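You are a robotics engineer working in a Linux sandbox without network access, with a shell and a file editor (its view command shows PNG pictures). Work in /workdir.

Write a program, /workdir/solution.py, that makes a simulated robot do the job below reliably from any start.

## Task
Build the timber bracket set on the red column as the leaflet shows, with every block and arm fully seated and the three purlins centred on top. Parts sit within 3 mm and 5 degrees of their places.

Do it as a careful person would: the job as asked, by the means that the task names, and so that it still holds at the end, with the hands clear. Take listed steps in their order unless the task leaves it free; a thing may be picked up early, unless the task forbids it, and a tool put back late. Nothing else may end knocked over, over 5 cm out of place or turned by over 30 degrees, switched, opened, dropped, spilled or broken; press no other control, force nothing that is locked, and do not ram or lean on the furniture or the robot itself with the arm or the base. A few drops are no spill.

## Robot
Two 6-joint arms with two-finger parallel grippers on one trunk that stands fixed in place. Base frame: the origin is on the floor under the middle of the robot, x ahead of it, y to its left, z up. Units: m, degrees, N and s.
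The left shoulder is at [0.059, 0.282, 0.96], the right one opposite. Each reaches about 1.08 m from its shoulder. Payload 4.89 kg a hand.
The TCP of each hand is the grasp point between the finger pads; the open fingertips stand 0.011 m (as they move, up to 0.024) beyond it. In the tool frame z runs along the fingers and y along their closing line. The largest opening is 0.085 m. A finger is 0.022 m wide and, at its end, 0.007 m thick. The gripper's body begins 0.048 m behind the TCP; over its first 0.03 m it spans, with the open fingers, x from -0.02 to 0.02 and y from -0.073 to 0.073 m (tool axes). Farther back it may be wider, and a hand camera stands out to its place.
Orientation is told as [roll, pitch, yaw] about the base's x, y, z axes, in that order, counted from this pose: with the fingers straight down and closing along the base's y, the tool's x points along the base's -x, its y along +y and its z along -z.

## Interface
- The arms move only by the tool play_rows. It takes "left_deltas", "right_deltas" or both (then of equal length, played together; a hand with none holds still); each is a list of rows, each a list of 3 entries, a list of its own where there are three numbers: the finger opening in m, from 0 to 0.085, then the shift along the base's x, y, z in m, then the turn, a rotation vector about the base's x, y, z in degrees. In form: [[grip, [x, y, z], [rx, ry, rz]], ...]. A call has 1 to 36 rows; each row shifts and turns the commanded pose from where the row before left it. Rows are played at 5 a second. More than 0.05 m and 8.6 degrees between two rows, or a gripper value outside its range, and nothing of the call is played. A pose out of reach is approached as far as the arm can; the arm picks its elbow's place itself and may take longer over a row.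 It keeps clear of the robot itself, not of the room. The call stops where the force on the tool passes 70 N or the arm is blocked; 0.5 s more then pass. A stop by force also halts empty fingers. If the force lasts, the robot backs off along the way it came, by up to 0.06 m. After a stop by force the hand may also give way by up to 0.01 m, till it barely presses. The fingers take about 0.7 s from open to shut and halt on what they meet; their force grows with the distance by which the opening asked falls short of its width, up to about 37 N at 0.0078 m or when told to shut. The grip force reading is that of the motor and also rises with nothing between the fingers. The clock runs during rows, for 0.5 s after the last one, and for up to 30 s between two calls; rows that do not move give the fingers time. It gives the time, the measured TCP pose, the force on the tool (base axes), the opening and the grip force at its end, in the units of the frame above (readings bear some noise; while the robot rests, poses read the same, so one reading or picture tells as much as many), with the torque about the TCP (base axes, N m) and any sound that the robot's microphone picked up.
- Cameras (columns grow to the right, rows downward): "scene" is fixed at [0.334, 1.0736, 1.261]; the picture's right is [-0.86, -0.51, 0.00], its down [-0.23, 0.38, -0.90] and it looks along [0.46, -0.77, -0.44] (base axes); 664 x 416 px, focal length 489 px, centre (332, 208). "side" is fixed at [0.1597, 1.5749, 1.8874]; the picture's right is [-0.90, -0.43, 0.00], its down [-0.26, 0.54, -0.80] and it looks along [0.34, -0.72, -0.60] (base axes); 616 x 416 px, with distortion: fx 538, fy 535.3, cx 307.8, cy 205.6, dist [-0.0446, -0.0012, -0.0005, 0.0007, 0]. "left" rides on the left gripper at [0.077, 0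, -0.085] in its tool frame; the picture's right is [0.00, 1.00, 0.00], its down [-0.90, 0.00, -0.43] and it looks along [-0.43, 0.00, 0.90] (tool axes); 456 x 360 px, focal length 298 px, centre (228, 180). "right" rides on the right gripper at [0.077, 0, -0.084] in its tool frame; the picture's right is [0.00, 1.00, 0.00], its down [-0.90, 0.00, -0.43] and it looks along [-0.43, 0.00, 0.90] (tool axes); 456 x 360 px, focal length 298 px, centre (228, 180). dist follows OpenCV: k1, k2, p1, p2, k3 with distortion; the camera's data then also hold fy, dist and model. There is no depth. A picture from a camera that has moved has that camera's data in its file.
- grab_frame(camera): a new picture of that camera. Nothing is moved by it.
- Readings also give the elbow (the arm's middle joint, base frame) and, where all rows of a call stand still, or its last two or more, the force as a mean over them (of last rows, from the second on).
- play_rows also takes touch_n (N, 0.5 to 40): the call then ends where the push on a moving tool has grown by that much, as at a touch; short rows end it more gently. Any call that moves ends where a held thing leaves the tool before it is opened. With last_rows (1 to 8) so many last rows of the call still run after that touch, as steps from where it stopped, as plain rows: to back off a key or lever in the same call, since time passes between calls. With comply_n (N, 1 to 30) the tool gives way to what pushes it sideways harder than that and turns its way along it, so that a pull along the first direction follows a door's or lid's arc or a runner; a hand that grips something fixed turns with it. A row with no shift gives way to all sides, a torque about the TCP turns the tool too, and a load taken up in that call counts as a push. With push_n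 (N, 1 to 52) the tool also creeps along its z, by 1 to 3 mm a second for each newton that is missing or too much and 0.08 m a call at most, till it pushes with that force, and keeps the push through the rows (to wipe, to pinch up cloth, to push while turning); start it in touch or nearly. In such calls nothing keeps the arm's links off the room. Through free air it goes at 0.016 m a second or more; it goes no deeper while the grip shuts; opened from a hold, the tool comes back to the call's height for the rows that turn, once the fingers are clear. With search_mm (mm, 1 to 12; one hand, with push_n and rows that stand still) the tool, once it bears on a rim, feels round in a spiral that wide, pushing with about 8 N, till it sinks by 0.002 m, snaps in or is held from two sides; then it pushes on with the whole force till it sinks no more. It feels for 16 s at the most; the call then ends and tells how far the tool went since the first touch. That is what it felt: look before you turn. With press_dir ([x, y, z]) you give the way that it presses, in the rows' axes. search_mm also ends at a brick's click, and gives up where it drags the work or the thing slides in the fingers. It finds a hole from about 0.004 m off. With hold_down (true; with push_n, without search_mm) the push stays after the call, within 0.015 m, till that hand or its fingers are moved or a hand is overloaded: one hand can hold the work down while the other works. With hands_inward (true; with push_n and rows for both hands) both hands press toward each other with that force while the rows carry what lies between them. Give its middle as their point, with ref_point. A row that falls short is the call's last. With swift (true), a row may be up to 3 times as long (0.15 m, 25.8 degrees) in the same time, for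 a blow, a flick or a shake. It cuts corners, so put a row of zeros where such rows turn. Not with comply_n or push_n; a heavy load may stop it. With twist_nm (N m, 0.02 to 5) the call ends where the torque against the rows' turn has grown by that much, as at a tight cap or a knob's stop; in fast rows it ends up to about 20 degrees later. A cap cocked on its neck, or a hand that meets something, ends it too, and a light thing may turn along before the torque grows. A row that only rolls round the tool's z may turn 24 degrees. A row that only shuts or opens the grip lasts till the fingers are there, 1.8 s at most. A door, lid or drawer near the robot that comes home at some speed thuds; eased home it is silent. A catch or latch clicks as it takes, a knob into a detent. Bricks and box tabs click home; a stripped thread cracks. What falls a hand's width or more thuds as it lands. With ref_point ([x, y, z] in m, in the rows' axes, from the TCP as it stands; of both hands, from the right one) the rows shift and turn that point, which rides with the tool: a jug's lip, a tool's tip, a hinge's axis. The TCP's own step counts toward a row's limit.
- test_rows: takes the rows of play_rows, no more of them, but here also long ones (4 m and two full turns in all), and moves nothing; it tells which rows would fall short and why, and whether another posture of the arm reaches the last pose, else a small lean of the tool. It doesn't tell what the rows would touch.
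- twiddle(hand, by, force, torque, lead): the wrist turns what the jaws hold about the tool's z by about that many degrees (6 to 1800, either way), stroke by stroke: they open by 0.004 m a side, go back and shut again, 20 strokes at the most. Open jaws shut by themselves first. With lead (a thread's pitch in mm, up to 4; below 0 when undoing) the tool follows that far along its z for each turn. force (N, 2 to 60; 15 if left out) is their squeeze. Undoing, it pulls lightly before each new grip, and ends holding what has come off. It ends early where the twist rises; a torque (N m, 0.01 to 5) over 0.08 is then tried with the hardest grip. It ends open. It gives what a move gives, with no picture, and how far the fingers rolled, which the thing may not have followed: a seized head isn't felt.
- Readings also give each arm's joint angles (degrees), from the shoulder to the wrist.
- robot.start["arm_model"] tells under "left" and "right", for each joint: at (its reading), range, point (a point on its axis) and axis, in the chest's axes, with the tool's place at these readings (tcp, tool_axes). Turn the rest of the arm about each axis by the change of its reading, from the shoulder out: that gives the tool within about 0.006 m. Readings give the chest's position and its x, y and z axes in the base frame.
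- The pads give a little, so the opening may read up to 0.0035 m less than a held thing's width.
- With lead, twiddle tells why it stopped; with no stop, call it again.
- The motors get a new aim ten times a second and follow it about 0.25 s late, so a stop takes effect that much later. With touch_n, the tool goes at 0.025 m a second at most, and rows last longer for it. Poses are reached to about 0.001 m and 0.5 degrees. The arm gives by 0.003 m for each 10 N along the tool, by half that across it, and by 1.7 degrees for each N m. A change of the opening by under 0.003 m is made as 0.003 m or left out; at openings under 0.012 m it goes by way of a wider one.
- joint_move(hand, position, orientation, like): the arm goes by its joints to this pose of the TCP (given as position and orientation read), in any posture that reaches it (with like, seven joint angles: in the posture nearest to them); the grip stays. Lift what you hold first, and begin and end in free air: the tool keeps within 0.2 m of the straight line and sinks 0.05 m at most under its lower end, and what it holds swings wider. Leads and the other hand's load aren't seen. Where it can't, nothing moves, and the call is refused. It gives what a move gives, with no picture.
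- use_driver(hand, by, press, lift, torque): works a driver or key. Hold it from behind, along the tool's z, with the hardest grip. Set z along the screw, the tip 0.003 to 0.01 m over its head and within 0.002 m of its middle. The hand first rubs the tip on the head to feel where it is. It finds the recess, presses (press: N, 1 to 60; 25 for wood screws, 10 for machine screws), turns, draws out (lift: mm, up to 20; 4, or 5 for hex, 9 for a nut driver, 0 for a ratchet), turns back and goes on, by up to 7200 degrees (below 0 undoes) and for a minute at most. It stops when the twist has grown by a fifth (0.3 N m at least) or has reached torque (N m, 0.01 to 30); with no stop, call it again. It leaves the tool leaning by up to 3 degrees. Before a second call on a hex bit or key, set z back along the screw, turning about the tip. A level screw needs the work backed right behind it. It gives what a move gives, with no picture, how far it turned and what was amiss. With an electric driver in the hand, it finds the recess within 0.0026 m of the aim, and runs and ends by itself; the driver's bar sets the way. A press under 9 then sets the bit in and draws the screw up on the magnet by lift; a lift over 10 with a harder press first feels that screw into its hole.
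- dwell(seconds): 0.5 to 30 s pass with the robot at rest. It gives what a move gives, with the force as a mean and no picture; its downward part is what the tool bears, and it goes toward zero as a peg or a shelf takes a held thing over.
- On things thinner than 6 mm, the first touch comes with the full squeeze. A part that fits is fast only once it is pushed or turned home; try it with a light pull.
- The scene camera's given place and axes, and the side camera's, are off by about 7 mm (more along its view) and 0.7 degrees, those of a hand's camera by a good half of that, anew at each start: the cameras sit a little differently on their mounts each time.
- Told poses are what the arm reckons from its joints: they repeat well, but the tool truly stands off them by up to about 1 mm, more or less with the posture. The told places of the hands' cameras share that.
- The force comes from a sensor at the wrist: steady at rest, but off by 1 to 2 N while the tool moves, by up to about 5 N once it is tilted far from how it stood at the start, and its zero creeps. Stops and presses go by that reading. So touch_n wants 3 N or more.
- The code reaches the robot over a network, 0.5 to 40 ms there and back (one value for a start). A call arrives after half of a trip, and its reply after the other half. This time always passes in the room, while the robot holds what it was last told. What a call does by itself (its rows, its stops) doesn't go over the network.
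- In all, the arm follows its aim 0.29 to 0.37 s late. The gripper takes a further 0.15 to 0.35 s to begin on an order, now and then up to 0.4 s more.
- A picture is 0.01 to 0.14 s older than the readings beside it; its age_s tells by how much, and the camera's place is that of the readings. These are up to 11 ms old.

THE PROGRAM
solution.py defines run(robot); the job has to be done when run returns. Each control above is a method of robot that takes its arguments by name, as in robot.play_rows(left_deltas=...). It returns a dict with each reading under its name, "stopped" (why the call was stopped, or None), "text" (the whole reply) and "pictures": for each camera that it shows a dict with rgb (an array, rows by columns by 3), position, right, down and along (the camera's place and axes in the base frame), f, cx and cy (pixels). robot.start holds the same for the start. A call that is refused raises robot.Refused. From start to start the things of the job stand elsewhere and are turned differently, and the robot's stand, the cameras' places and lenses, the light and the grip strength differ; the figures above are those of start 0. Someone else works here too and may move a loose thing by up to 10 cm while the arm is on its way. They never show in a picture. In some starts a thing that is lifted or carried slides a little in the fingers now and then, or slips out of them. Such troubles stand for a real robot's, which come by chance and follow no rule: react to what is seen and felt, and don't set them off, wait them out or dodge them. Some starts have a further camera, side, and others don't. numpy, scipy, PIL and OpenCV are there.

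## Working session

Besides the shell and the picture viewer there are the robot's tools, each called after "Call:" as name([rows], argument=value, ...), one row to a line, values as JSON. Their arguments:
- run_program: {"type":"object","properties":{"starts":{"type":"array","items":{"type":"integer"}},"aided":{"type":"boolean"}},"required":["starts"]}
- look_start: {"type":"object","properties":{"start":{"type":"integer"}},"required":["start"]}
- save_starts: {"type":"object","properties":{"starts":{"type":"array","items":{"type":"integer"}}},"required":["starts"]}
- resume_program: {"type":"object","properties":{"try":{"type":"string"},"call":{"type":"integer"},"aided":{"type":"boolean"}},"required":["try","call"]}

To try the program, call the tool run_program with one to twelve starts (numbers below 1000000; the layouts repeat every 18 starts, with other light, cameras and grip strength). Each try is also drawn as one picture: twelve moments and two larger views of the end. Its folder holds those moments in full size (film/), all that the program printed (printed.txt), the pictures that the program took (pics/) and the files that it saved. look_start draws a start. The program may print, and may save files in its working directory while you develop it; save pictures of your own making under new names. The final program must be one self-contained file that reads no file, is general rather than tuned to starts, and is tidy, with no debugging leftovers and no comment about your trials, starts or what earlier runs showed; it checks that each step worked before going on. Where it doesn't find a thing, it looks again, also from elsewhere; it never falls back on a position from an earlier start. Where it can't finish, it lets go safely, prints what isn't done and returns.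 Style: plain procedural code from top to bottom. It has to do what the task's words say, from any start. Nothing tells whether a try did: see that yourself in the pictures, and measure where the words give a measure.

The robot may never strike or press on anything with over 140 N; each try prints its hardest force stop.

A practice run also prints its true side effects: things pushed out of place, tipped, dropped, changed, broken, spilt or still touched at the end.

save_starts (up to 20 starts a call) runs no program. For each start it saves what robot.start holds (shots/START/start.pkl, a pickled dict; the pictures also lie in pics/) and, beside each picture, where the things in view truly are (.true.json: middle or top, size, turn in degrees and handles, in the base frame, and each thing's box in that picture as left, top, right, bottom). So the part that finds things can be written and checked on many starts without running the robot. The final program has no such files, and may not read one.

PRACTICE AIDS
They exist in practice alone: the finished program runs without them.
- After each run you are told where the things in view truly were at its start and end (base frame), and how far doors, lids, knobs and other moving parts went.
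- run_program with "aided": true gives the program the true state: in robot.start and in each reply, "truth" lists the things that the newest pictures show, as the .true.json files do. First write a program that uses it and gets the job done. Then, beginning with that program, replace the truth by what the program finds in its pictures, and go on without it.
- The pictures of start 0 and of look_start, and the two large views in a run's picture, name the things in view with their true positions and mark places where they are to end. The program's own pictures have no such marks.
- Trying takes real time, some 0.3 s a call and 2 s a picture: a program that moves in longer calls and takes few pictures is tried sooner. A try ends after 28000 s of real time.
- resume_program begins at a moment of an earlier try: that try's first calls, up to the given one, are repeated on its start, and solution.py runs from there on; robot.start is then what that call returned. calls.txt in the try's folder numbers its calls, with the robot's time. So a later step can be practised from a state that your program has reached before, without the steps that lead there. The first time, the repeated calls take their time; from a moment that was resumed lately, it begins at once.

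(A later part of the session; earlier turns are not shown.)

View /workdir/dev/all0.png

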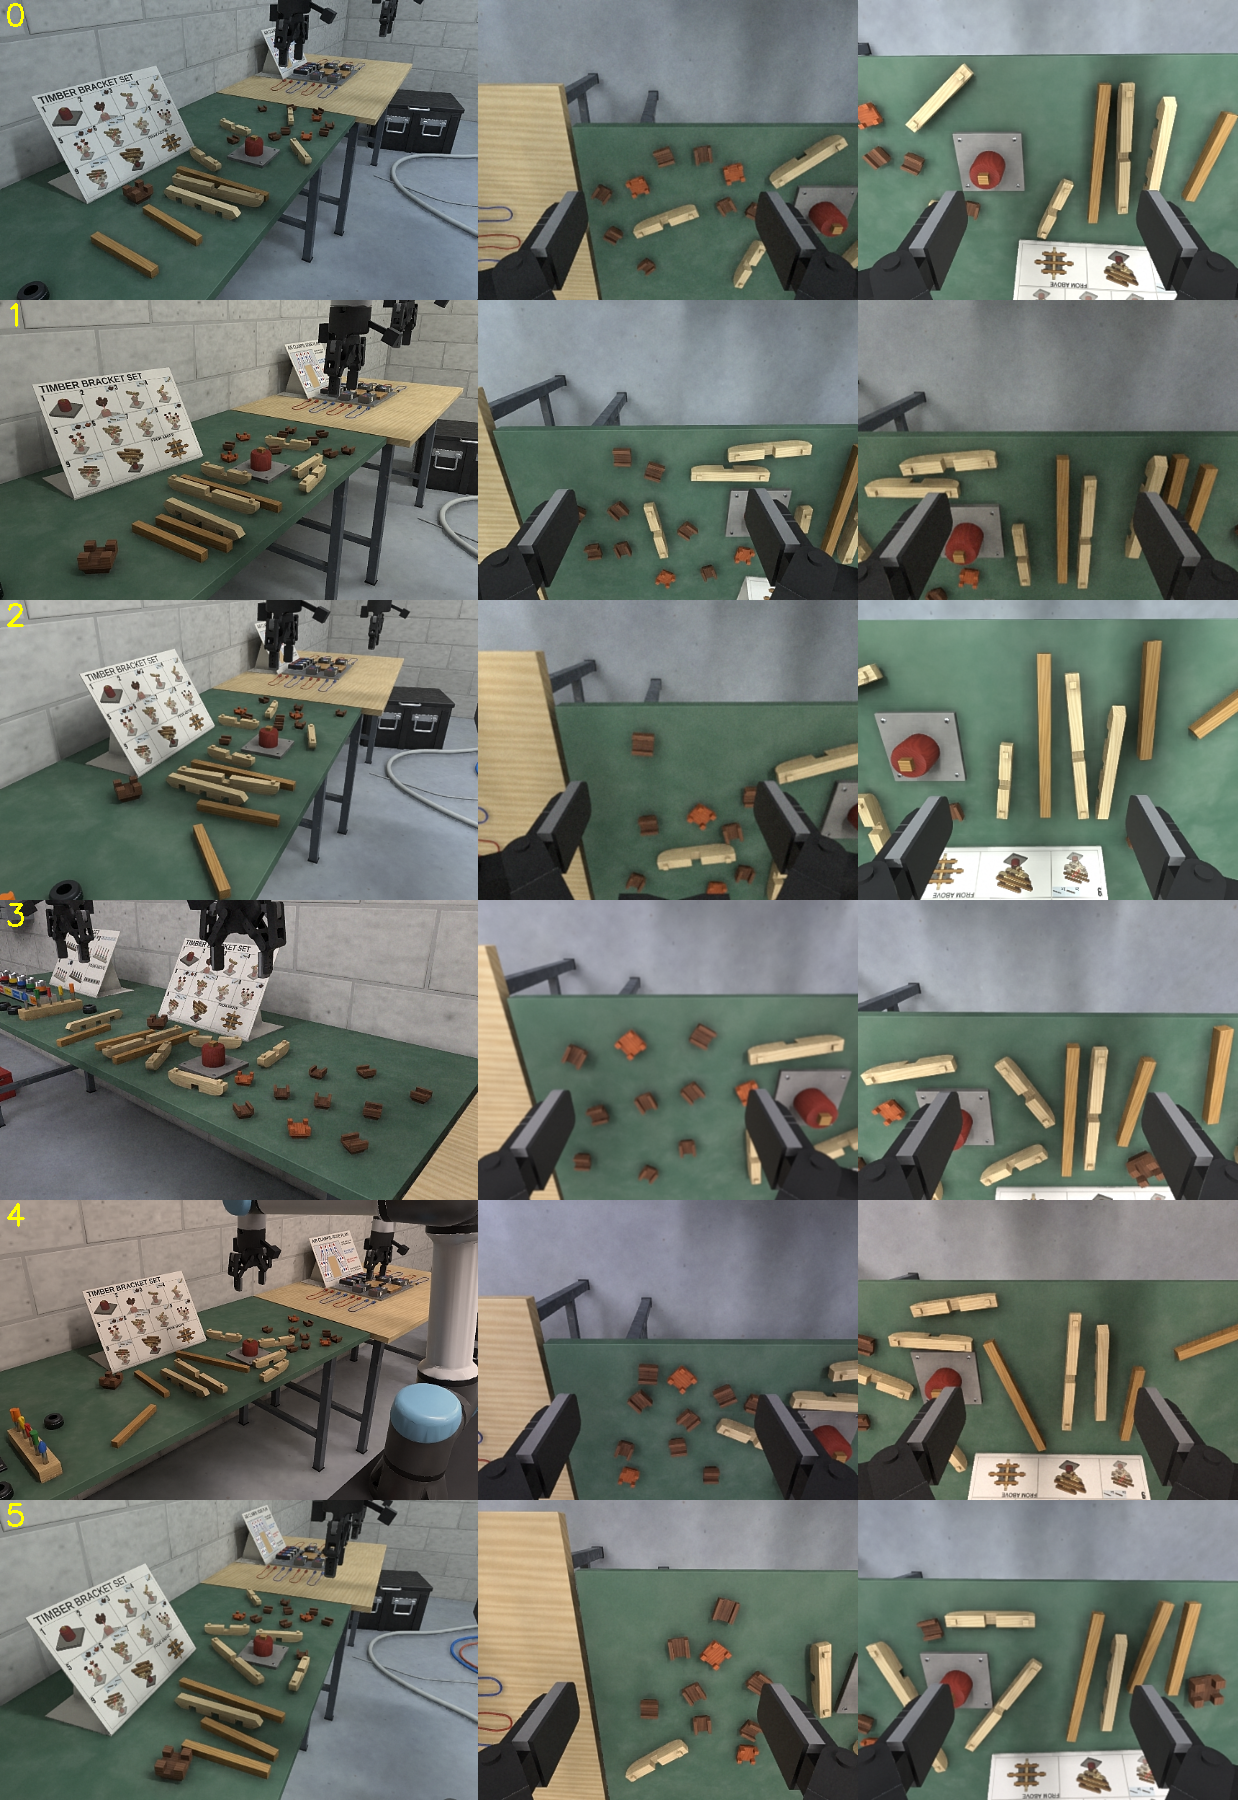

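View /workdir/dev/all1.png

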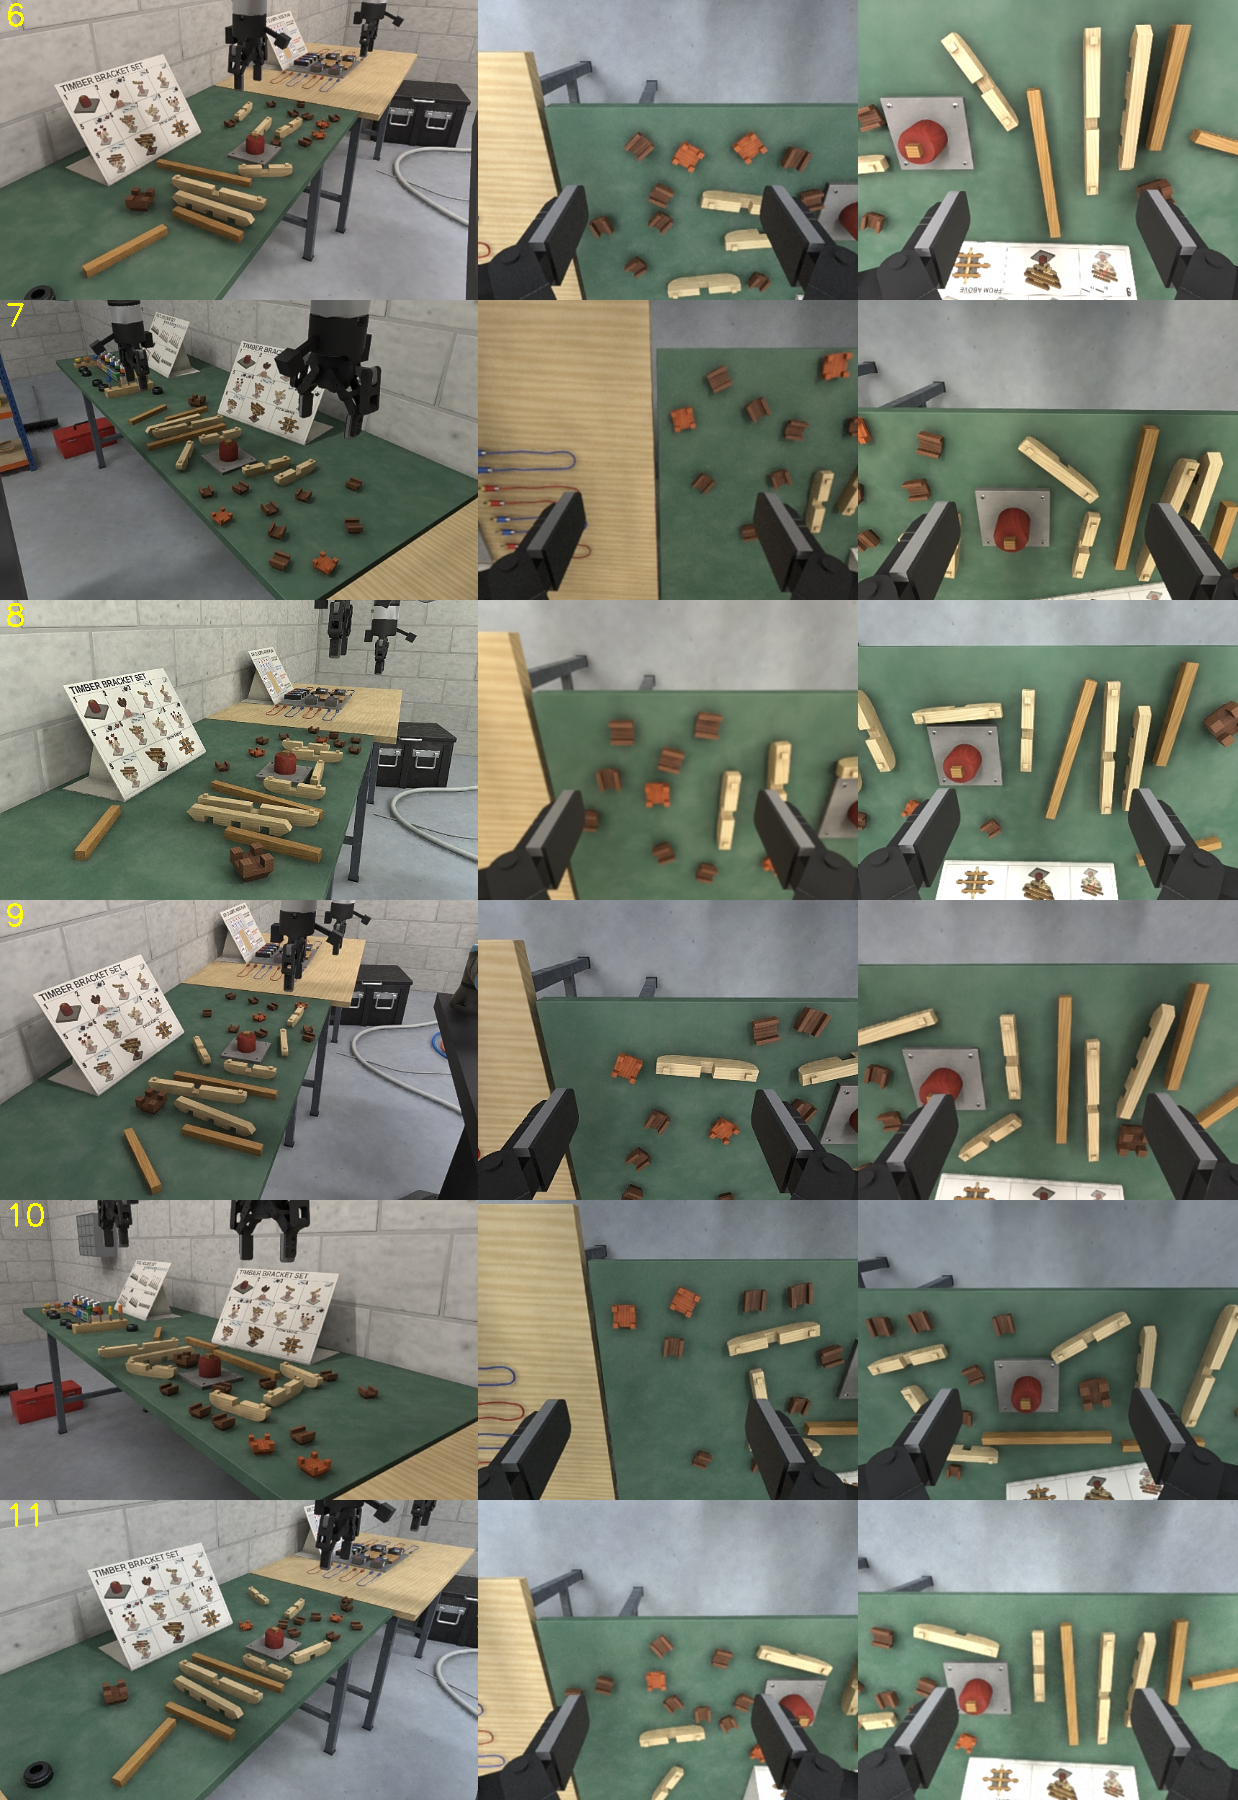

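View /workdir/dev/all2.png

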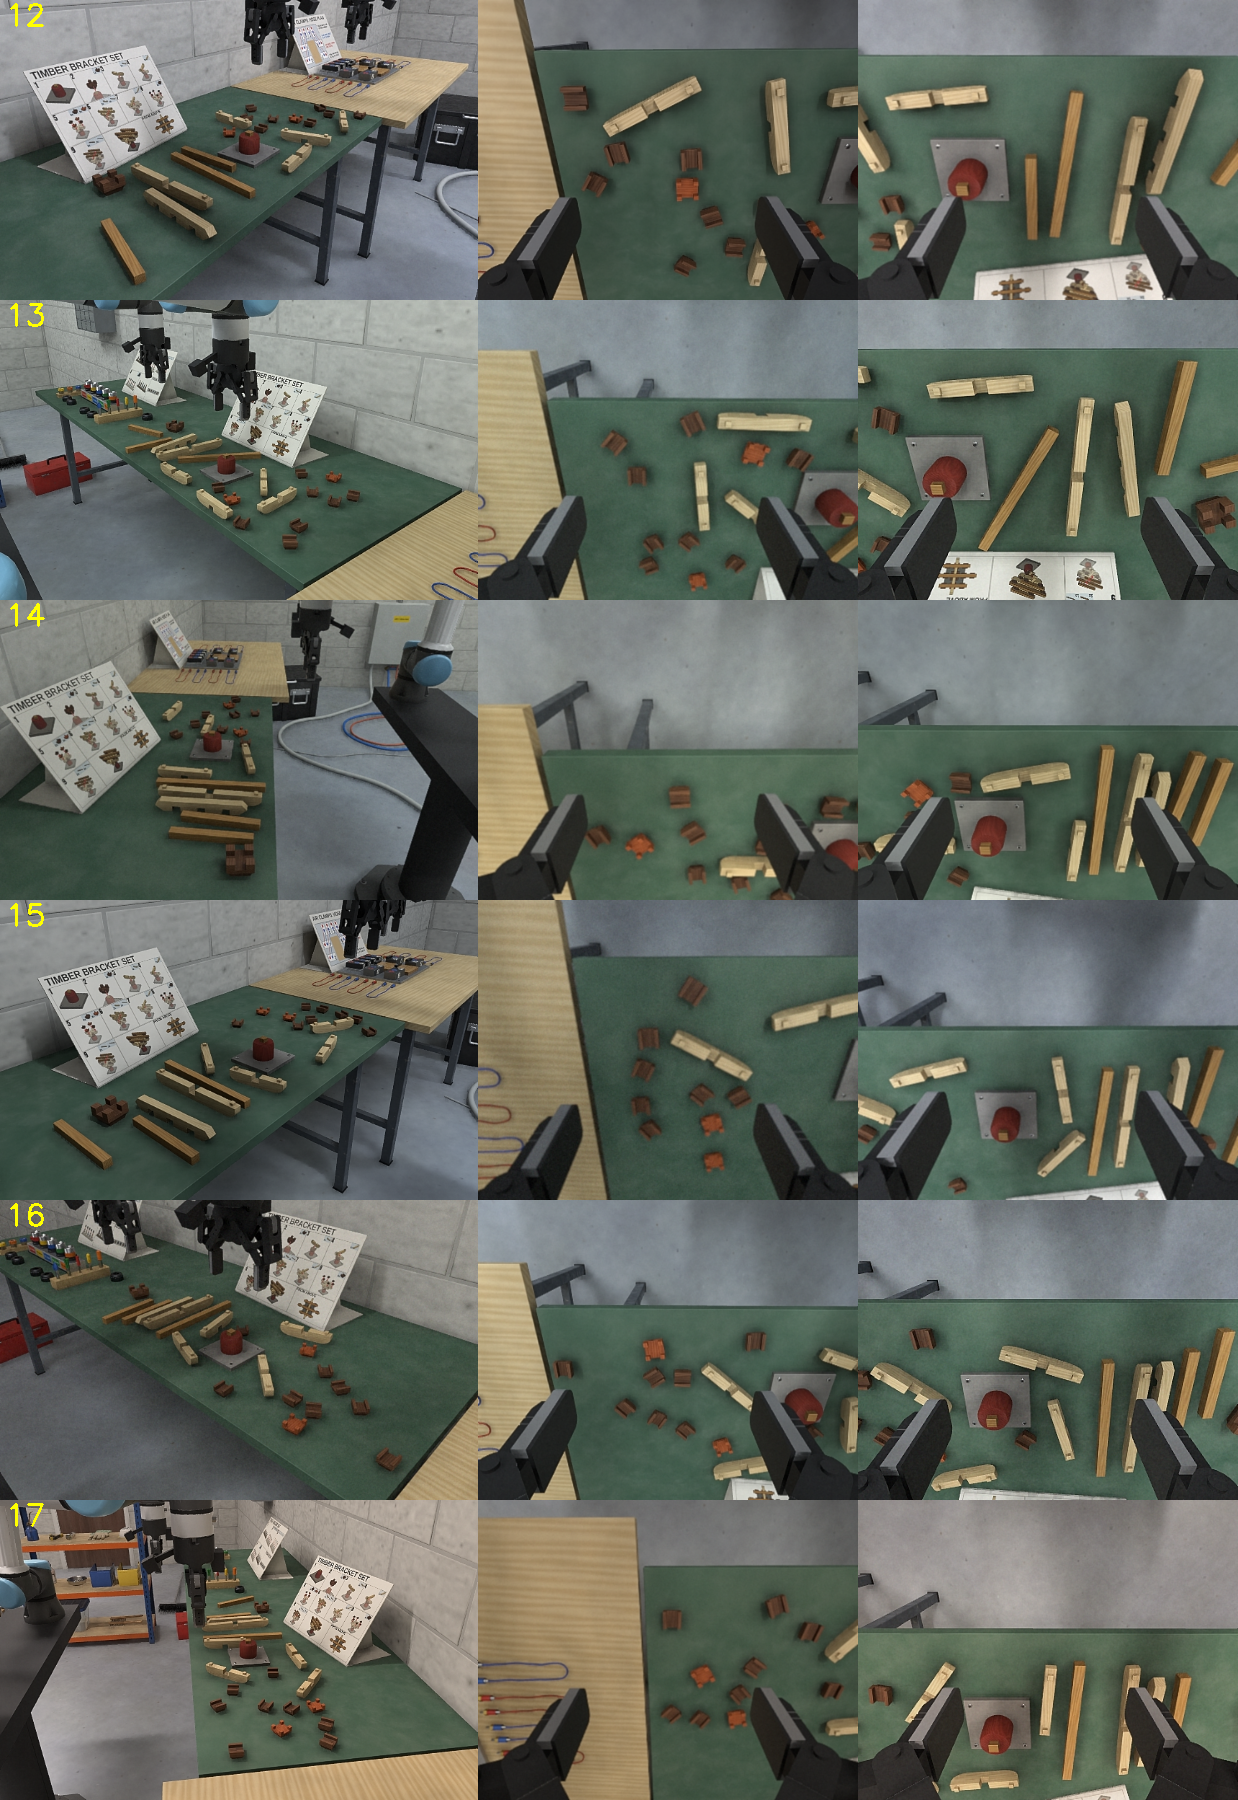

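```bash
cd /workdir; python3 -c "
import json,glob,collections
import numpy as np
R=collections.defaultdict(list)
for s in range(18):
    T={}
    for f in glob.glob(f'shots/{s}/pics/*.true.json'):
        for t in json.load(open(f))['things']:
            T[(t['name'],tuple(t['centre']))]=t
    c=collections.Counter(k[0] for k in T)
    print(s,len(T),dict(c))
    for k,t in T.items(): R[k[0]].append(t['centre']+t['size']+t['foot_top_z']+[t['tilt']])
for k,v in R.items():
    v=np.array(v); print(k,v.min(0),v.max(0))
"
```

```text
0 16 {'large cap block': 1, 'short bracket arm': 3, 'crossing bracket arm': 1, 'cross slotted block': 2, 'bearing block': 7, 'long bracket arm': 1, 'beaked cross beam': 1}
1 16 {'large cap block': 1, 'short bracket arm': 3, 'crossing bracket arm': 1, 'cross slotted block': 2, 'bearing block': 7, 'long bracket arm': 1, 'beaked cross beam': 1}
2 16 {'large cap block': 1, 'short bracket arm': 3, 'crossing bracket arm': 1, 'cross slotted block': 2, 'bearing block': 7, 'long bracket arm': 1, 'beaked cross beam': 1}
3 16 {'large cap block': 1, 'short bracket arm': 3, 'crossing bracket arm': 1, 'cross slotted block': 2, 'bearing block': 7, 'long bracket arm': 1, 'beaked cross beam': 1}
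4 16 {'large cap block': 1, 'short bracket arm': 3, 'crossing bracket arm': 1, 'cross slotted block': 2, 'bearing block': 7, 'long bracket arm': 1, 'beaked cross beam': 1}
5 16 {'large cap block': 1, 'short bracket arm': 3, 'crossing bracket arm': 1, 'cross slotted block': 2, 'bearing block': 7, 'long bracket arm': 1, 'beaked cross beam': 1}
6 16 {'large cap block': 1, 'short bracket arm': 3, 'crossing bracket arm': 1, 'cross slotted block': 2, 'bearing block': 7, 'long bracket arm': 1, 'beaked cross beam': 1}
7 16 {'large cap block': 1, 'short bracket arm': 3, 'crossing bracket arm': 1, 'cross slotted block': 2, 'bearing block': 7, 'long bracket arm': 1, 'beaked cross beam': 1}
8 16 {'large cap block': 1, 'short bracket arm': 3, 'crossing bracket arm': 1, 'cross slotted block': 2, 'bearing block': 7, 'long bracket arm': 1, 'beaked cross beam': 1}
9 16 {'large cap block': 1, 'short bracket arm': 3, 'crossing bracket arm': 1, 'cross slotted block': 2, 'bearing block': 7, 'long bracket arm': 1, 'beaked cross beam': 1}
10 16 {'large cap block': 1, 'short bracket arm': 3, 'crossing bracket arm': 1, 'cross slotted block': 2, 'bearing block': 7, 'long bracket arm': 1, 'beaked cross beam': 1}
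11 16 {'large cap block': 1, 'short bracket arm': 3, 'crossing bracket arm': 1, 'cross slotted block': 2, 'bearing block': 7, 'long bracket arm': 1, 'beaked cross beam': 1}
12 16 {'large cap block': 1, 'short bracket arm': 3, 'crossing bracket arm': 1, 'cross slotted block': 2, 'bearing block': 7, 'long bracket arm': 1, 'beaked cross beam': 1}
13 16 {'large cap block': 1, 'short bracket arm': 3, 'crossing bracket arm': 1, 'cross slotted block': 2, 'bearing block': 7, 'long bracket arm': 1, 'beaked cross beam': 1}
14 16 {'large cap block': 1, 'short bracket arm': 3, 'crossing bracket arm': 1, 'cross slotted block': 2, 'bearing block': 7, 'long bracket arm': 1, 'beaked cross beam': 1}
15 16 {'large cap block': 1, 'short bracket arm': 3, 'crossing bracket arm': 1, 'cross slotted block': 2, 'bearing block': 7, 'long bracket arm': 1, 'beaked cross beam': 1}
16 16 {'large cap block': 1, 'short bracket arm': 3, 'crossing bracket arm': 1, 'cross slotted block': 2, 'bearing block': 7, 'long bracket arm': 1, 'beaked cross beam': 1}
17 16 {'large cap block': 1, 'short bracket arm': 3, 'crossing bracket arm': 1, 'cross slotted block': 2, 'bearing block': 7, 'long bracket arm': 1, 'beaked cross beam': 1}
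large cap block [0.696 0.199 0.759 0.056 0.056 0.039 0.74  0.779 0.   ] [0.976 0.607 0.759 0.056 0.056 0.039 0.74  0.779 0.   ]
short bracket arm [ 0.63  -0.355  0.758  0.154  0.02   0.037  0.74   0.777  0.   ] [1.041 0.295 0.759 0.154 0.02  0.037 0.74  0.777 0.   ]
crossing bracket arm [ 0.651 -0.114  0.758  0.154  0.02   0.037  0.74   0.777  0.   ] [0.955 0.191 0.759 0.154 0.02  0.037 0.74  0.777 0.   ]
cross slotted block [ 0.596 -0.424  0.751  0.038  0.038  0.023  0.74   0.763  0.   ] [1.063 0.039 0.751 0.038 0.038 0.023 0.74  0.763 0.   ]
bearing block [ 0.595 -0.485  0.751  0.034  0.034  0.023  0.74   0.763  0.   ] [1.023 0.113 0.751 0.034 0.034 0.023 0.74  0.763 0.   ]
long bracket arm [0.726 0.193 0.758 0.27  0.02  0.037 0.74  0.777 0.   ] [0.877 0.425 0.759 0.27  0.02  0.037 0.74  0.777 0.   ]
beaked cross beam [0.701 0.297 0.755 0.23  0.02  0.03  0.74  0.77  0.   ] [0.826 0.719 0.755 0.23  0.02  0.03  0.74  0.77  0.   ]
```

Call:
look_start(start=3)

```text
clock: 0.0
left_position: [0.5207, 0.3323, 1.0359]
left_orientation: [0.0, 0.0, 0.0]
left_wrist_force: [0.0, 0.0, 0.0]
left_moment: [0.0, 0.0, 0.0]
left_grip_width: 0.0851
left_grasp_force: 0.1
left_joint angles: [-5.9, -3.8, 0.0, 109.5, 105.7, 90.0, -5.9]
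left_elbow: [0.033, 0.41, 1.384]
right_position: [0.5474, -0.119, 1.0578]
right_orientation: [0.0, 0.0, 0.0]
right_wrist_force: [0.0, 0.0, 0.0]
right_moment: [0.0, 0.0, 0.0]
right_grip_width: 0.0851
right_grasp_force: 0.0
right_joint angles: [18.2, 9.9, 0.0, 91.7, 101.6, 89.9, 18.1]
right_elbow: [0.1271, -0.3909, 1.3789]
chest position: [-0.0001, -0.0001, 0.9599]
chest axes: [[1.0, -0.0004, 0.0], [0.0004, 1.0, 0.0], [0.0, 0.0, 1.0]]
pictures: runs/002_start3/pics/000_scene.png, runs/002_start3/pics/000_right.png, runs/002_start3/pics/000_left.png, runs/002_start3/pics/000_side.png
```

```bash
cd /workdir; cat > dev/base.py <<'EOF'
import numpy as np, cv2, pickle
from scipy.spatial.transform import Rotation as Rot
DOWN = np.diag([-1.0, 1.0, -1.0])
def pose(r, hand):
    return np.array(r[hand + "_position"]), Rot.from_euler("xyz", r[hand + "_orientation"], degrees=True).as_matrix() @ DOWN
def rpy(a, b, c):
    return Rot.from_euler("xyz", [a, b, c], degrees=True).as_matrix() @ DOWN
def rows_to(p0, R0, p1, R1, grip, step=0.04, turn=8.0):
    rv = Rot.from_matrix(R1 @ R0.T).as_rotvec(degrees=True)
    n = int(max(1, np.ceil(np.linalg.norm(p1 - p0) / step), np.ceil(np.linalg.norm(rv) / turn)))
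    return [[grip, ((p1 - p0) / n).tolist(), (rv / n).tolist()] for _ in range(n)]
class S: last = None
def go(robot, hand, p, R, grip=0.085, **kw):
    p0, R0 = pose(S.last, hand)
    rows = rows_to(p0, R0, np.array(p, float), R, grip)
    for i in range(0, len(rows), 36):
        S.last = robot.play_rows(**{hand + "_deltas": rows[i:i + 36]}, **kw)
    return S.last
def look_pose(target, dist, yaw, elev):
    """camera looks at target from dist; elev = angle of the view from straight down (toward tool -x)"""
    R = Rot.from_euler("z", yaw, degrees=True).as_matrix() @ rpy(0, -(elev - 25.5), 0)
    cam = np.array(target) - dist * (R @ np.array([-0.431, 0, 0.902]))
    return cam - R @ np.array([0.077, 0, -0.085]), R
EOF
cat dev/base.py > solution.py; cat >> solution.py <<'EOF'
def run(robot):
    S.last = robot.start
    print([m for m in dir(robot) if not m.startswith('_')])
    shots = []
    def snap(hand):
        r = robot.grab_frame(camera=hand)
        shots.append((hand, r))
        return r
    r = go(robot, "left", [0.8, 0.39, 1.05], rpy(0, -25, 0))
    print(r["text"]); print(r.keys(), list(r["pictures"]))
    r = snap("left"); print(r["text"]); print(r.keys())
    for y in (0.30, 0.39, 0.48):
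        for (x, z) in ((1.05, 0.79), (1.10, 0.87)):
            p, R = look_pose([x, y, z], 0.21, 0, 55)
            r = go(robot, "left", p, R)
            print(p, r["left_position"], r["left_orientation"], r["stopped"], r["clock"])
            snap("left")
    pickle.dump(shots, open("shots.pkl", "wb"))
EOF
python3 -c "import mujoco; print(mujoco.__version__)"
```

```text
3.10.0
```

Call:
run_program(starts=[0])

```text
start 0: the program ran to its end; ended at 12 s after 14 calls; force stops 0; side effects: none; picture: runs/003_start0/film.png
truly, at the start (base frame, m): large cap block middle [0.966, 0.535, 0.759], turned 172.0 degrees; short bracket arm middle [0.927, 0.287, 0.758], turned 158.0 degrees; crossing bracket arm middle [0.687, 0.088, 0.758], turned 131.0 degrees; cross slotted block middle [0.75, -0.254, 0.751], turned 112.0 degrees; cross slotted block middle [0.718, -0.053, 0.751], turned -73.0 degrees; bearing block middle [0.674, -0.119, 0.751], turned -169.0 degrees; bearing block middle [0.996, -0.245, 0.751], turned 137.0 degrees; long bracket arm middle [0.796, 0.419, 0.759], turned 5.0 degrees; short bracket arm middle [0.981, 0.015, 0.758], turned -16.0 degrees; short bracket arm middle [0.841, -0.195, 0.758], turned 115.0 degrees; beaked cross beam middle [0.801, 0.485, 0.755], turned 1.0 degrees; bearing block middle [0.678, -0.198, 0.751], turned 111.0 degrees; bearing block middle [0.803, -0.059, 0.751], turned 31.0 degrees; bearing block middle [0.817, 0.007, 0.751], turned -120.0 degrees; bearing block middle [0.933, 0.106, 0.751], turned 163.0 degrees; bearing block middle [0.888, -0.32, 0.751], turned -128.0 degrees
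truly, at the end (base frame, m): large cap block middle [0.966, 0.535, 0.759], turned 172.0 degrees; short bracket arm middle [0.927, 0.287, 0.758], turned 158.0 degrees; crossing bracket arm middle [0.687, 0.088, 0.758], turned 131.0 degrees; cross slotted block middle [0.75, -0.254, 0.751], turned 112.0 degrees; cross slotted block middle [0.718, -0.053, 0.751], turned -73.0 degrees; bearing block middle [0.674, -0.119, 0.751], turned -169.0 degrees; bearing block middle [0.996, -0.245, 0.751], turned 137.0 degrees; long bracket arm middle [0.796, 0.419, 0.759], turned 5.0 degrees; short bracket arm middle [0.981, 0.015, 0.758], turned -16.0 degrees; short bracket arm middle [0.841, -0.195, 0.758], turned 115.0 degrees; beaked cross beam middle [0.801, 0.485, 0.755], turned 1.0 degrees; bearing block middle [0.678, -0.198, 0.751], turned 111.0 degrees; bearing block middle [0.803, -0.059, 0.751], turned 31.0 degrees; bearing block middle [0.817, 0.007, 0.751], turned -120.0 degrees; bearing block middle [0.933, 0.106, 0.751], turned 163.0 degrees; bearing block middle [0.888, -0.32, 0.751], turned -128.0 degrees
['Refused', 'start']
clock: 1.8
left_position: [0.7992, 0.3906, 1.0495]
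left_orientation: [0.0, -25.0, -0.1]
left_wrist_force: [-0.4, 1.0, -0.1]
left_moment: [-0.09, -0.06, -0.06]
left_grip_width: 0.0853
left_grasp_force: 0.2
left_joint angles: [-9.5, 22.3, 0.0, 86.4, 133.4, 86.0, -8.7]
left_elbow: [0.2201, 0.4399, 1.353]
right_position: [0.5283, -0.1877, 1.1108]
right_orientation: [0.1, 0.0, -0.1]
right_wrist_force: [-0.2, 0.2, 0.0]
right_moment: [-0.02, -0.04, 0.01]
right_grip_width: 0.0853
right_grasp_force: 0.1
right_joint angles: [11.5, 1.9, 0.0, 92.7, 94.7, 90.0, 11.6]
right_elbow: [0.0731, -0.41, 1.3851]
left joints allow a turn about the tool's z of: [160.0, -180.0]
chest position: [0.0003, 0.0001, 0.9599]
chest axes: [[1.0, 0.0, -0.0001], [0.0, 1.0, -0.0001], [0.0001, 0.0001, 1.0]]
dict_keys(['stopped', 'text', 'clock', 'left_position', 'left_orientation', 'left_wrist_force', 'left_moment', 'left_grip_width', 'left_grasp_force', 'left_joint angles', 'left_elbow', 'right_position', 'right_orientation', 'right_wrist_force', 'right_moment', 'right_grip_width', 'right_grasp_force', 'right_joint angles', 'right_elbow', "left joints allow a turn about the tool's z of", 'chest position', 'chest axes', 'pictures']) []
taken
dict_keys(['stopped', 'text', 'taken', 'pictures'])
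[0.98682263 0.3        0.8742299 ] [0.9871, 0.3007, 0.8757] [0.1, -29.4, -0.2] None 4.6
[1.03682263 0.3        0.9542299 ] [1.037, 0.2993, 0.9535] [0.0, -29.5, 0.4] None 6.7
[0.98682263 0.39       0.8742299 ] [0.9869, 0.3898, 0.8749] [0.0, -29.7, -0.1] None 8.1
[1.03682263 0.39       0.9542299 ] [1.0367, 0.3905, 0.9534] [0.0, -29.5, -0.1] None 9.4
[0.98682263 0.48       0.8742299 ] [0.9873, 0.4797, 0.8748] [0.0, -29.7, -0.1] None 10.8
[1.03682263 0.48       0.9542299 ] [1.0367, 0.4803, 0.9534] [-0.2, -28.9, 0.1] None 11.9
```

```bash
cd /workdir; ls runs/003_start0 runs/003_start0/*/; cat runs/003_start0/calls.txt | cut -c1-200; python3 -c "
import pickle,cv2,numpy as np
sh=pickle.load(open('runs/003_start0/shots.pkl','rb'))
print({k:v for k,v in sh[0][1]['pictures']['left'].items() if k!='rgb'})
ims=[cv2.resize(r['pictures']['left']['rgb'][::-1,::-1,::-1],None,fx=1.5,fy=1.5,interpolation=cv2.INTER_CUBIC) for h,r in sh]
cv2.imwrite('dev/a.png',np.vstack([np.hstack([ims[6],ims[4],ims[2]]),np.hstack([ims[5],ims[3],ims[1]])]))
"
```

```text
runs/003_start0:
calls.txt
film
film.png
pics
printed.txt
shots.pkl
solution.py

runs/003_start0/film/:
00_0s.png
01_0s.png
02_7s.png
03_7s.png
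04_7s.png
05_7s.png
06_12s.png
07_12s.png
08_12s.png
09_12s.png
10_12s.png
11_12s.png

runs/003_start0/pics/:
000_left.json
000_left.png
000_right.json
000_right.png
000_scene.json
000_scene.png
000_side.json
000_side.png
002_left.json
002_left.png
004_left.json
004_left.png
007_left.json
007_left.png
009_left.json
009_left.png
011_left.json
011_left.png
013_left.json
013_left.png
016_left.json
016_left.png
1 1.8 s play_rows
2 1.8 s grab_frame
3 4.6 s play_rows
4 4.6 s grab_frame
5 6.7 s play_rows
6 6.7 s grab_frame
7 8.1 s play_rows
8 8.1 s grab_frame
9 9.4 s play_rows
10 9.4 s grab_frame
11 10.8 s play_rows
12 10.8 s grab_frame
13 11.9 s play_rows
14 11.9 s grab_frame
{'position': array([0.6936, 0.3896, 1.0928]), 'right': array([3.e-04, 1.e+00, 5.e-04]), 'down': array([ 6.353e-01, -6.000e-04,  7.722e-01]), 'along': array([ 0.7722,  0.    , -0.6353]), 'f': 297.8, 'cx': 228.0, 'cy': 180.0, 'age_s': 0.111}
```

View /workdir/dev/a.png

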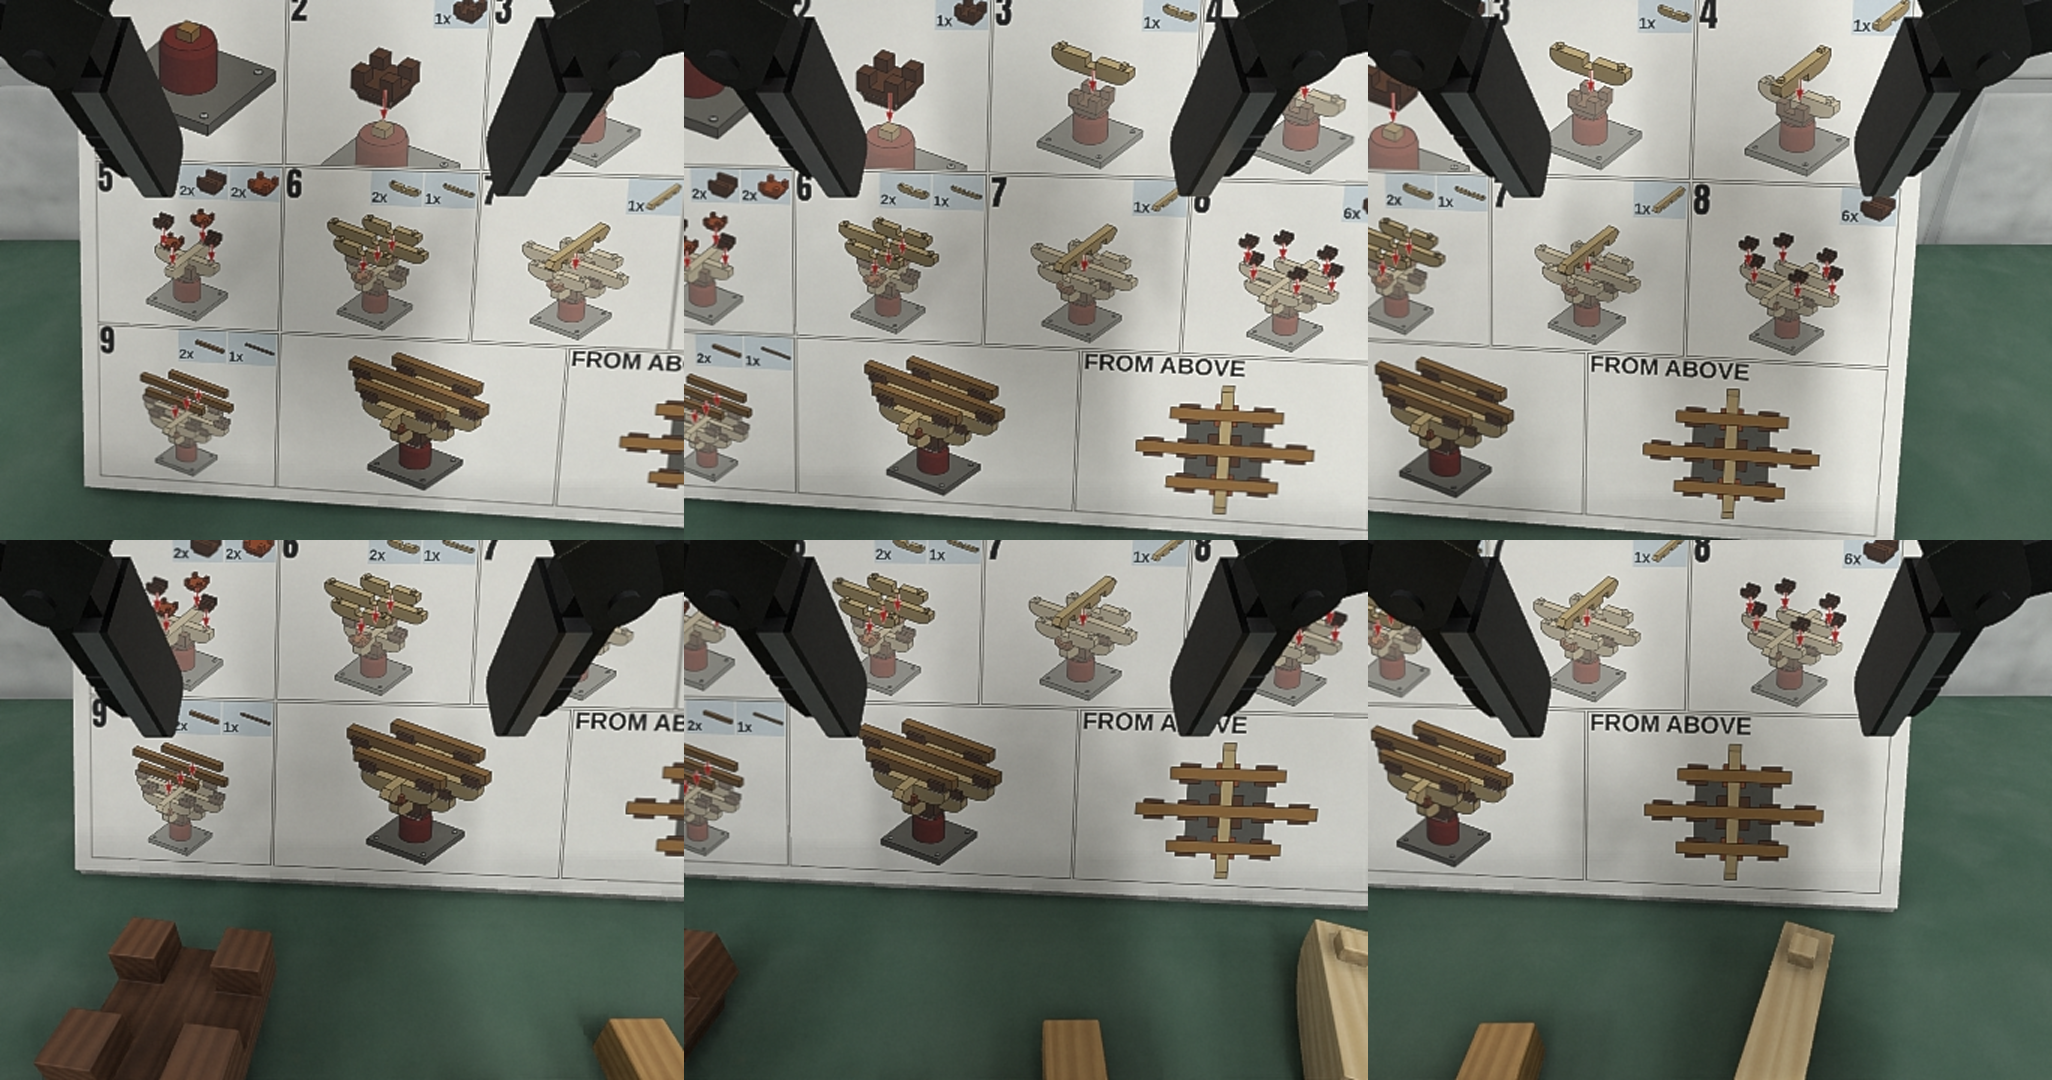

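```bash
cd /workdir; cat >> dev/base.py <<'EOF'
def settle(robot, hand, p, R, grip=0.085, n=4):
    p0, R0 = pose(S.last, hand)
    rows = rows_to(p0, R0, np.array(p, float), R, grip) + [[grip, [0, 0, 0], [0, 0, 0]]] * n
    for i in range(0, len(rows), 36):
        S.last = robot.play_rows(**{hand + "_deltas": rows[i:i + 36]})
    return S.last
EOF
cat dev/base.py > solution.py; cat >> solution.py <<'EOF'
import time
def run(robot):
    S.last = robot.start
    shots = []
    def snap(hand, tag):
        r = robot.grab_frame(camera=hand)
        shots.append((tag, hand, {k: v for k, v in S.last.items() if k != "pictures"}, r["pictures"][hand]))
    def view(hand, tag, t, dist, yaws, elev=25.5):
        for yaw in yaws:
            p, R = look_pose(t, dist, yaw, elev)
            r = settle(robot, hand, p, R)
            q, Q = pose(r, hand)
            print(tag, yaw, np.round((q - p) * 1000, 1), np.round(Rot.from_matrix(Q @ R.T).as_rotvec(degrees=True), 2), r["stopped"], r["clock"], r[hand + "_joint angles"])
            snap(hand, tag)
    def up(hand, t):
        p, R = pose(S.last, hand)
        go(robot, hand, [p[0], p[1], 0.92], R)
        go(robot, hand, [t[0], t[1], 0.92], rpy(0, 0, 0))
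    t = [0.805, 0.137, 0.79]
    up("left", t)
    view("left", "column", t, 0.25, [0, 60, 120])
    view("left", "column", t, 0.16, [120, 60, 0, -60, -120])
    view("left", "column", t, 0.25, [-120, -60])
    view("left", "column", t, 0.18, [-45, 0, 45], 60)
    for tag, t, d in (("cross_arm", [0.687, 0.088, 0.765], 0.17), ("beam", [0.801, 0.485, 0.765], 0.2), ("long", [0.796, 0.419, 0.765], 0.2),
                      ("cap", [0.93, 0.535, 0.765], 0.16), ("purlin", [0.80, 0.60, 0.765], 0.2), ("short", [0.90, 0.287, 0.765], 0.17)):
        up("left", t)
        view("left", tag, t, d, [-80, -40, 0, 40, 80], 40 if tag not in ("cap", "short") else 30)
    up("left", [0.6, 0.4])
    for tag, t, d in (("xblock", [0.718, -0.053, 0.755], 0.135), ("block", [0.678, -0.198, 0.755], 0.135), ("short", [0.841, -0.195, 0.765], 0.16)):
        up("right", t)
        view("right", tag, t, d, [-110, -55, 0, 55, 110], 35)
    pickle.dump(shots, open("shots.pkl", "wb"))
EOF
```

```text
(no output)
```

Call:
run_program(starts=[0])

```text
start 0: the program ran to its end; ended at 204 s after 138 calls; force stops 0; side effects: none; picture: runs/004_start0/film.png
truly, at the start (base frame, m): large cap block middle [0.966, 0.535, 0.759], turned 172.0 degrees; short bracket arm middle [0.927, 0.287, 0.758], turned 158.0 degrees; crossing bracket arm middle [0.687, 0.088, 0.758], turned 131.0 degrees; cross slotted block middle [0.75, -0.254, 0.751], turned 112.0 degrees; cross slotted block middle [0.718, -0.053, 0.751], turned -73.0 degrees; bearing block middle [0.674, -0.119, 0.751], turned -169.0 degrees; bearing block middle [0.996, -0.245, 0.751], turned 137.0 degrees; long bracket arm middle [0.796, 0.419, 0.759], turned 5.0 degrees; short bracket arm middle [0.981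, 0.015, 0.758], turned -16.0 degrees; short bracket arm middle [0.841, -0.195, 0.758], turned 115.0 degrees; beaked cross beam middle [0.801, 0.485, 0.755], turned 1.0 degrees; bearing block middle [0.678, -0.198, 0.751], turned 111.0 degrees; bearing block middle [0.803, -0.059, 0.751], turned 31.0 degrees; bearing block middle [0.817, 0.007, 0.751], turned -120.0 degrees; bearing block middle [0.933, 0.106, 0.751], turned 163.0 degrees; bearing block middle [0.888, -0.32, 0.751], turned -128.0 degrees
truly, at the end (base frame, m): large cap block middle [0.966, 0.535, 0.759], turned 172.0 degrees; short bracket arm middle [0.927, 0.287, 0.758], turned 158.0 degrees; crossing bracket arm middle [0.687, 0.088, 0.758], turned 131.0 degrees; cross slotted block middle [0.75, -0.254, 0.751], turned 112.0 degrees; cross slotted block middle [0.718, -0.053, 0.751], turned -73.0 degrees; bearing block middle [0.674, -0.119, 0.751], turned -169.0 degrees; bearing block middle [0.996, -0.245, 0.751], turned 137.0 degrees; long bracket arm middle [0.796, 0.419, 0.759], turned 5.0 degrees; short bracket arm middle [0.981, 0.015, 0.758], turned -16.0 degrees; short bracket arm middle [0.841, -0.195, 0.758], turned 115.0 degrees; beaked cross beam middle [0.801, 0.485, 0.755], turned 1.0 degrees; bearing block middle [0.678, -0.198, 0.751], turned 111.0 degrees; bearing block middle [0.803, -0.059, 0.751], turned 31.0 degrees; bearing block middle [0.817, 0.007, 0.751], turned -120.0 degrees; bearing block middle [0.933, 0.106, 0.751], turned 163.0 degrees; bearing block middle [0.888, -0.32, 0.751], turned -128.0 degrees
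5]
purlin -80 [-0.2 -0.8  0.1] [ 0.12 -0.08  0.22] None 113.8 [-30.5, 45.4, 0.0, 68.7, 109.1, 76.5, -110.9]
purlin -40 [ 0.6 -0.3  0.1] [-0.21  0.05 -0.25] None 116.2 [-30.6, 39.0, 0.0, 83.2, 126.8, 76.2, -70.3]
purlin 0 [-0.5  0.2 -0.2] [-0.29  0.   -0.18] None 118.8 [-27.2, 35.8, 0.0, 91.6, 140.2, 83.2, -26.6]
purlin 40 [ 0.4  0.2 -0.2] [0.32 0.53 0.05] None 121.4 [-21.4, 37.0, 0.0, 89.5, 139.9, 95.0, 18.0]
purlin 80 [ 0.4 -0.4  0.1] [ 0.07 -0.21  0.15] None 123.8 [-17.5, 41.3, 0.0, 79.7, 128.1, 102.8, 61.9]
short -80 [0.1 1.1 0.7] [0.05 0.31 0.08] None 131.3 [-1.5, 57.6, 0.0, 49.1, 107.2, 85.6, -81.4]
short -40 [0.6 0.2 0.1] [0.06 0.08 0.2 ] None 133.7 [-1.0, 56.0, 0.0, 53.1, 112.5, 87.1, -40.7]
short 0 [-0.4 -1.   0.3] [ 0.2  -0.2  -0.18] None 136.1 [0.0, 55.5, 0.0, 54.5, 114.7, 90.2, -0.2]
short 40 [-0.2 -0.   0.4] [ 0.2  -0.09 -0.19] None 138.7 [0.9, 56.5, 0.0, 52.2, 112.2, 93.1, 40.6]
short 80 [-0.5  0.  -0.8] [-0.05 -0.29  0.18] None 141.2 [1.3, 58.4, 0.0, 48.0, 107.4, 94.4, 81.5]
xblock -110 [-0.1  0.7  0.2] [-0.35 -0.08  0.23] None 152.8 [20.7, 49.4, 0.0, 70.1, 113.2, 97.5, 130.9]
xblock -55 [0.3 0.1 0.2] [ 0.11  0.2  -0.12] None 155.6 [20.9, 47.5, 0.0, 76.1, 125.8, 99.0, 75.9]
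xblock 0 [ 0.1 -0.8  0.2] [ 0.  -0.1  0. ] None 158.4 [19.5, 46.0, 0.0, 81.3, 136.3, 93.2, 19.3]
xblock 55 [-0.4  0.1  0.2] [ 0.2   0.1  -0.07] None 161.2 [17.6, 45.7, 0.0, 81.4, 134.7, 84.0, -37.0]
xblock 110 [0.3 0.4 0.2] [ 0.1  -0.28  0.05] None 163.9 [16.8, 46.9, 0.0, 76.8, 123.3, 80.5, -93.3]
block -110 [ 0.7  0.8 -0.3] [-0.03  0.22 -0.23] None 172.9 [10.1, 38.2, 0.0, 91.8, 125.0, 98.2, 120.7]
block -55 [-0.5 -0.4  0.1] [-0.03  0.22  0.27] None 175.7 [10.2, 36.9, 0.0, 97.2, 138.0, 98.6, 64.6]
block 0 [-0.3 -0.5 -0.3] [-0.1   0.2  -0.12] None 178.5 [8.3, 36.1, 0.0, 100.8, 146.1, 91.5, 8.3]
block 55 [ 0.5 -0.2 -0.3] [ 0.47  0.15 -0.13] None 181.3 [5.9, 35.9, 0.0, 100.2, 142.2, 82.4, -48.5]
block 110 [ 0.4 -0.2 -0.1] [ 0.2  -0.24  0.25] None 184.1 [5.5, 36.6, 0.0, 95.8, 130.2, 80.7, -104.9]
short -110 [0.3 0.1 1.5] [-0.  0. -0.] None 193.0 [9.2, 56.7, 0.0, 51.2, 103.2, 98.3, 119.5]
short -55 [-0.5  0.3 -0.3] [ 0.03  0.14 -0.12] None 195.8 [9.3, 51.9, 0.0, 63.1, 119.0, 98.5, 64.1]
short 0 [ 0.6  0.1 -0.5] [-0.2  -0.1   0.07] None 198.6 [7.0, 49.1, 0.0, 70.3, 128.8, 91.3, 6.8]
short 55 [ 0.4 -0.1  0.1] [0.01 0.36 0.05] None 201.4 [4.2, 49.6, 0.0, 68.0, 123.3, 82.6, -50.4]
short 110 [-0.4  0.3  0.8] [ 0.09  0.03 -0.1 ] None 204.2 [3.7, 53.3, 0.0, 58.4, 109.1, 80.8, -106.4]
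```

```bash
cd /workdir; cat > dev/sheet.py <<'EOF'
import cv2,numpy as np
def sheet(ims,cols,path,scale=1,labels=None):
    ims=[cv2.resize(np.ascontiguousarray(i[:,:,::-1]),None,fx=scale,fy=scale,interpolation=cv2.INTER_CUBIC if scale>=1 else cv2.INTER_AREA) for i in ims]
    h=max(i.shape[0] for i in ims); w=max(i.shape[1] for i in ims)
    ims=[np.ascontiguousarray(np.pad(i,((0,h-i.shape[0]),(0,w-i.shape[1]),(0,0)))) for i in ims]
    for k,i in enumerate(ims):
        cv2.putText(i,str(labels[k] if labels else k),(4,16),0,0.5,(0,255,255),1)
    while len(ims)%cols: ims.append(np.zeros_like(ims[0]))
    cv2.imwrite(path,np.vstack([np.hstack(ims[i:i+cols]) for i in range(0,len(ims),cols)]))
EOF
cp runs/004_start0/shots.pkl dev/geo.pkl; cd dev; python3 -c "
import pickle
from sheet import sheet
sh=pickle.load(open('geo.pkl','rb'))
print(len(sh))
sheet([s[3]['rgb'] for s in sh[:28]],4,'a.png',1,[f'{i} {s[0]}' for i,s in enumerate(sh)][:28])
sheet([s[3]['rgb'] for s in sh[28:]],5,'b.png',0.85,[f'{i} {s[0]}' for i,s in enumerate(sh)][28:])
"
```

```text
58
```

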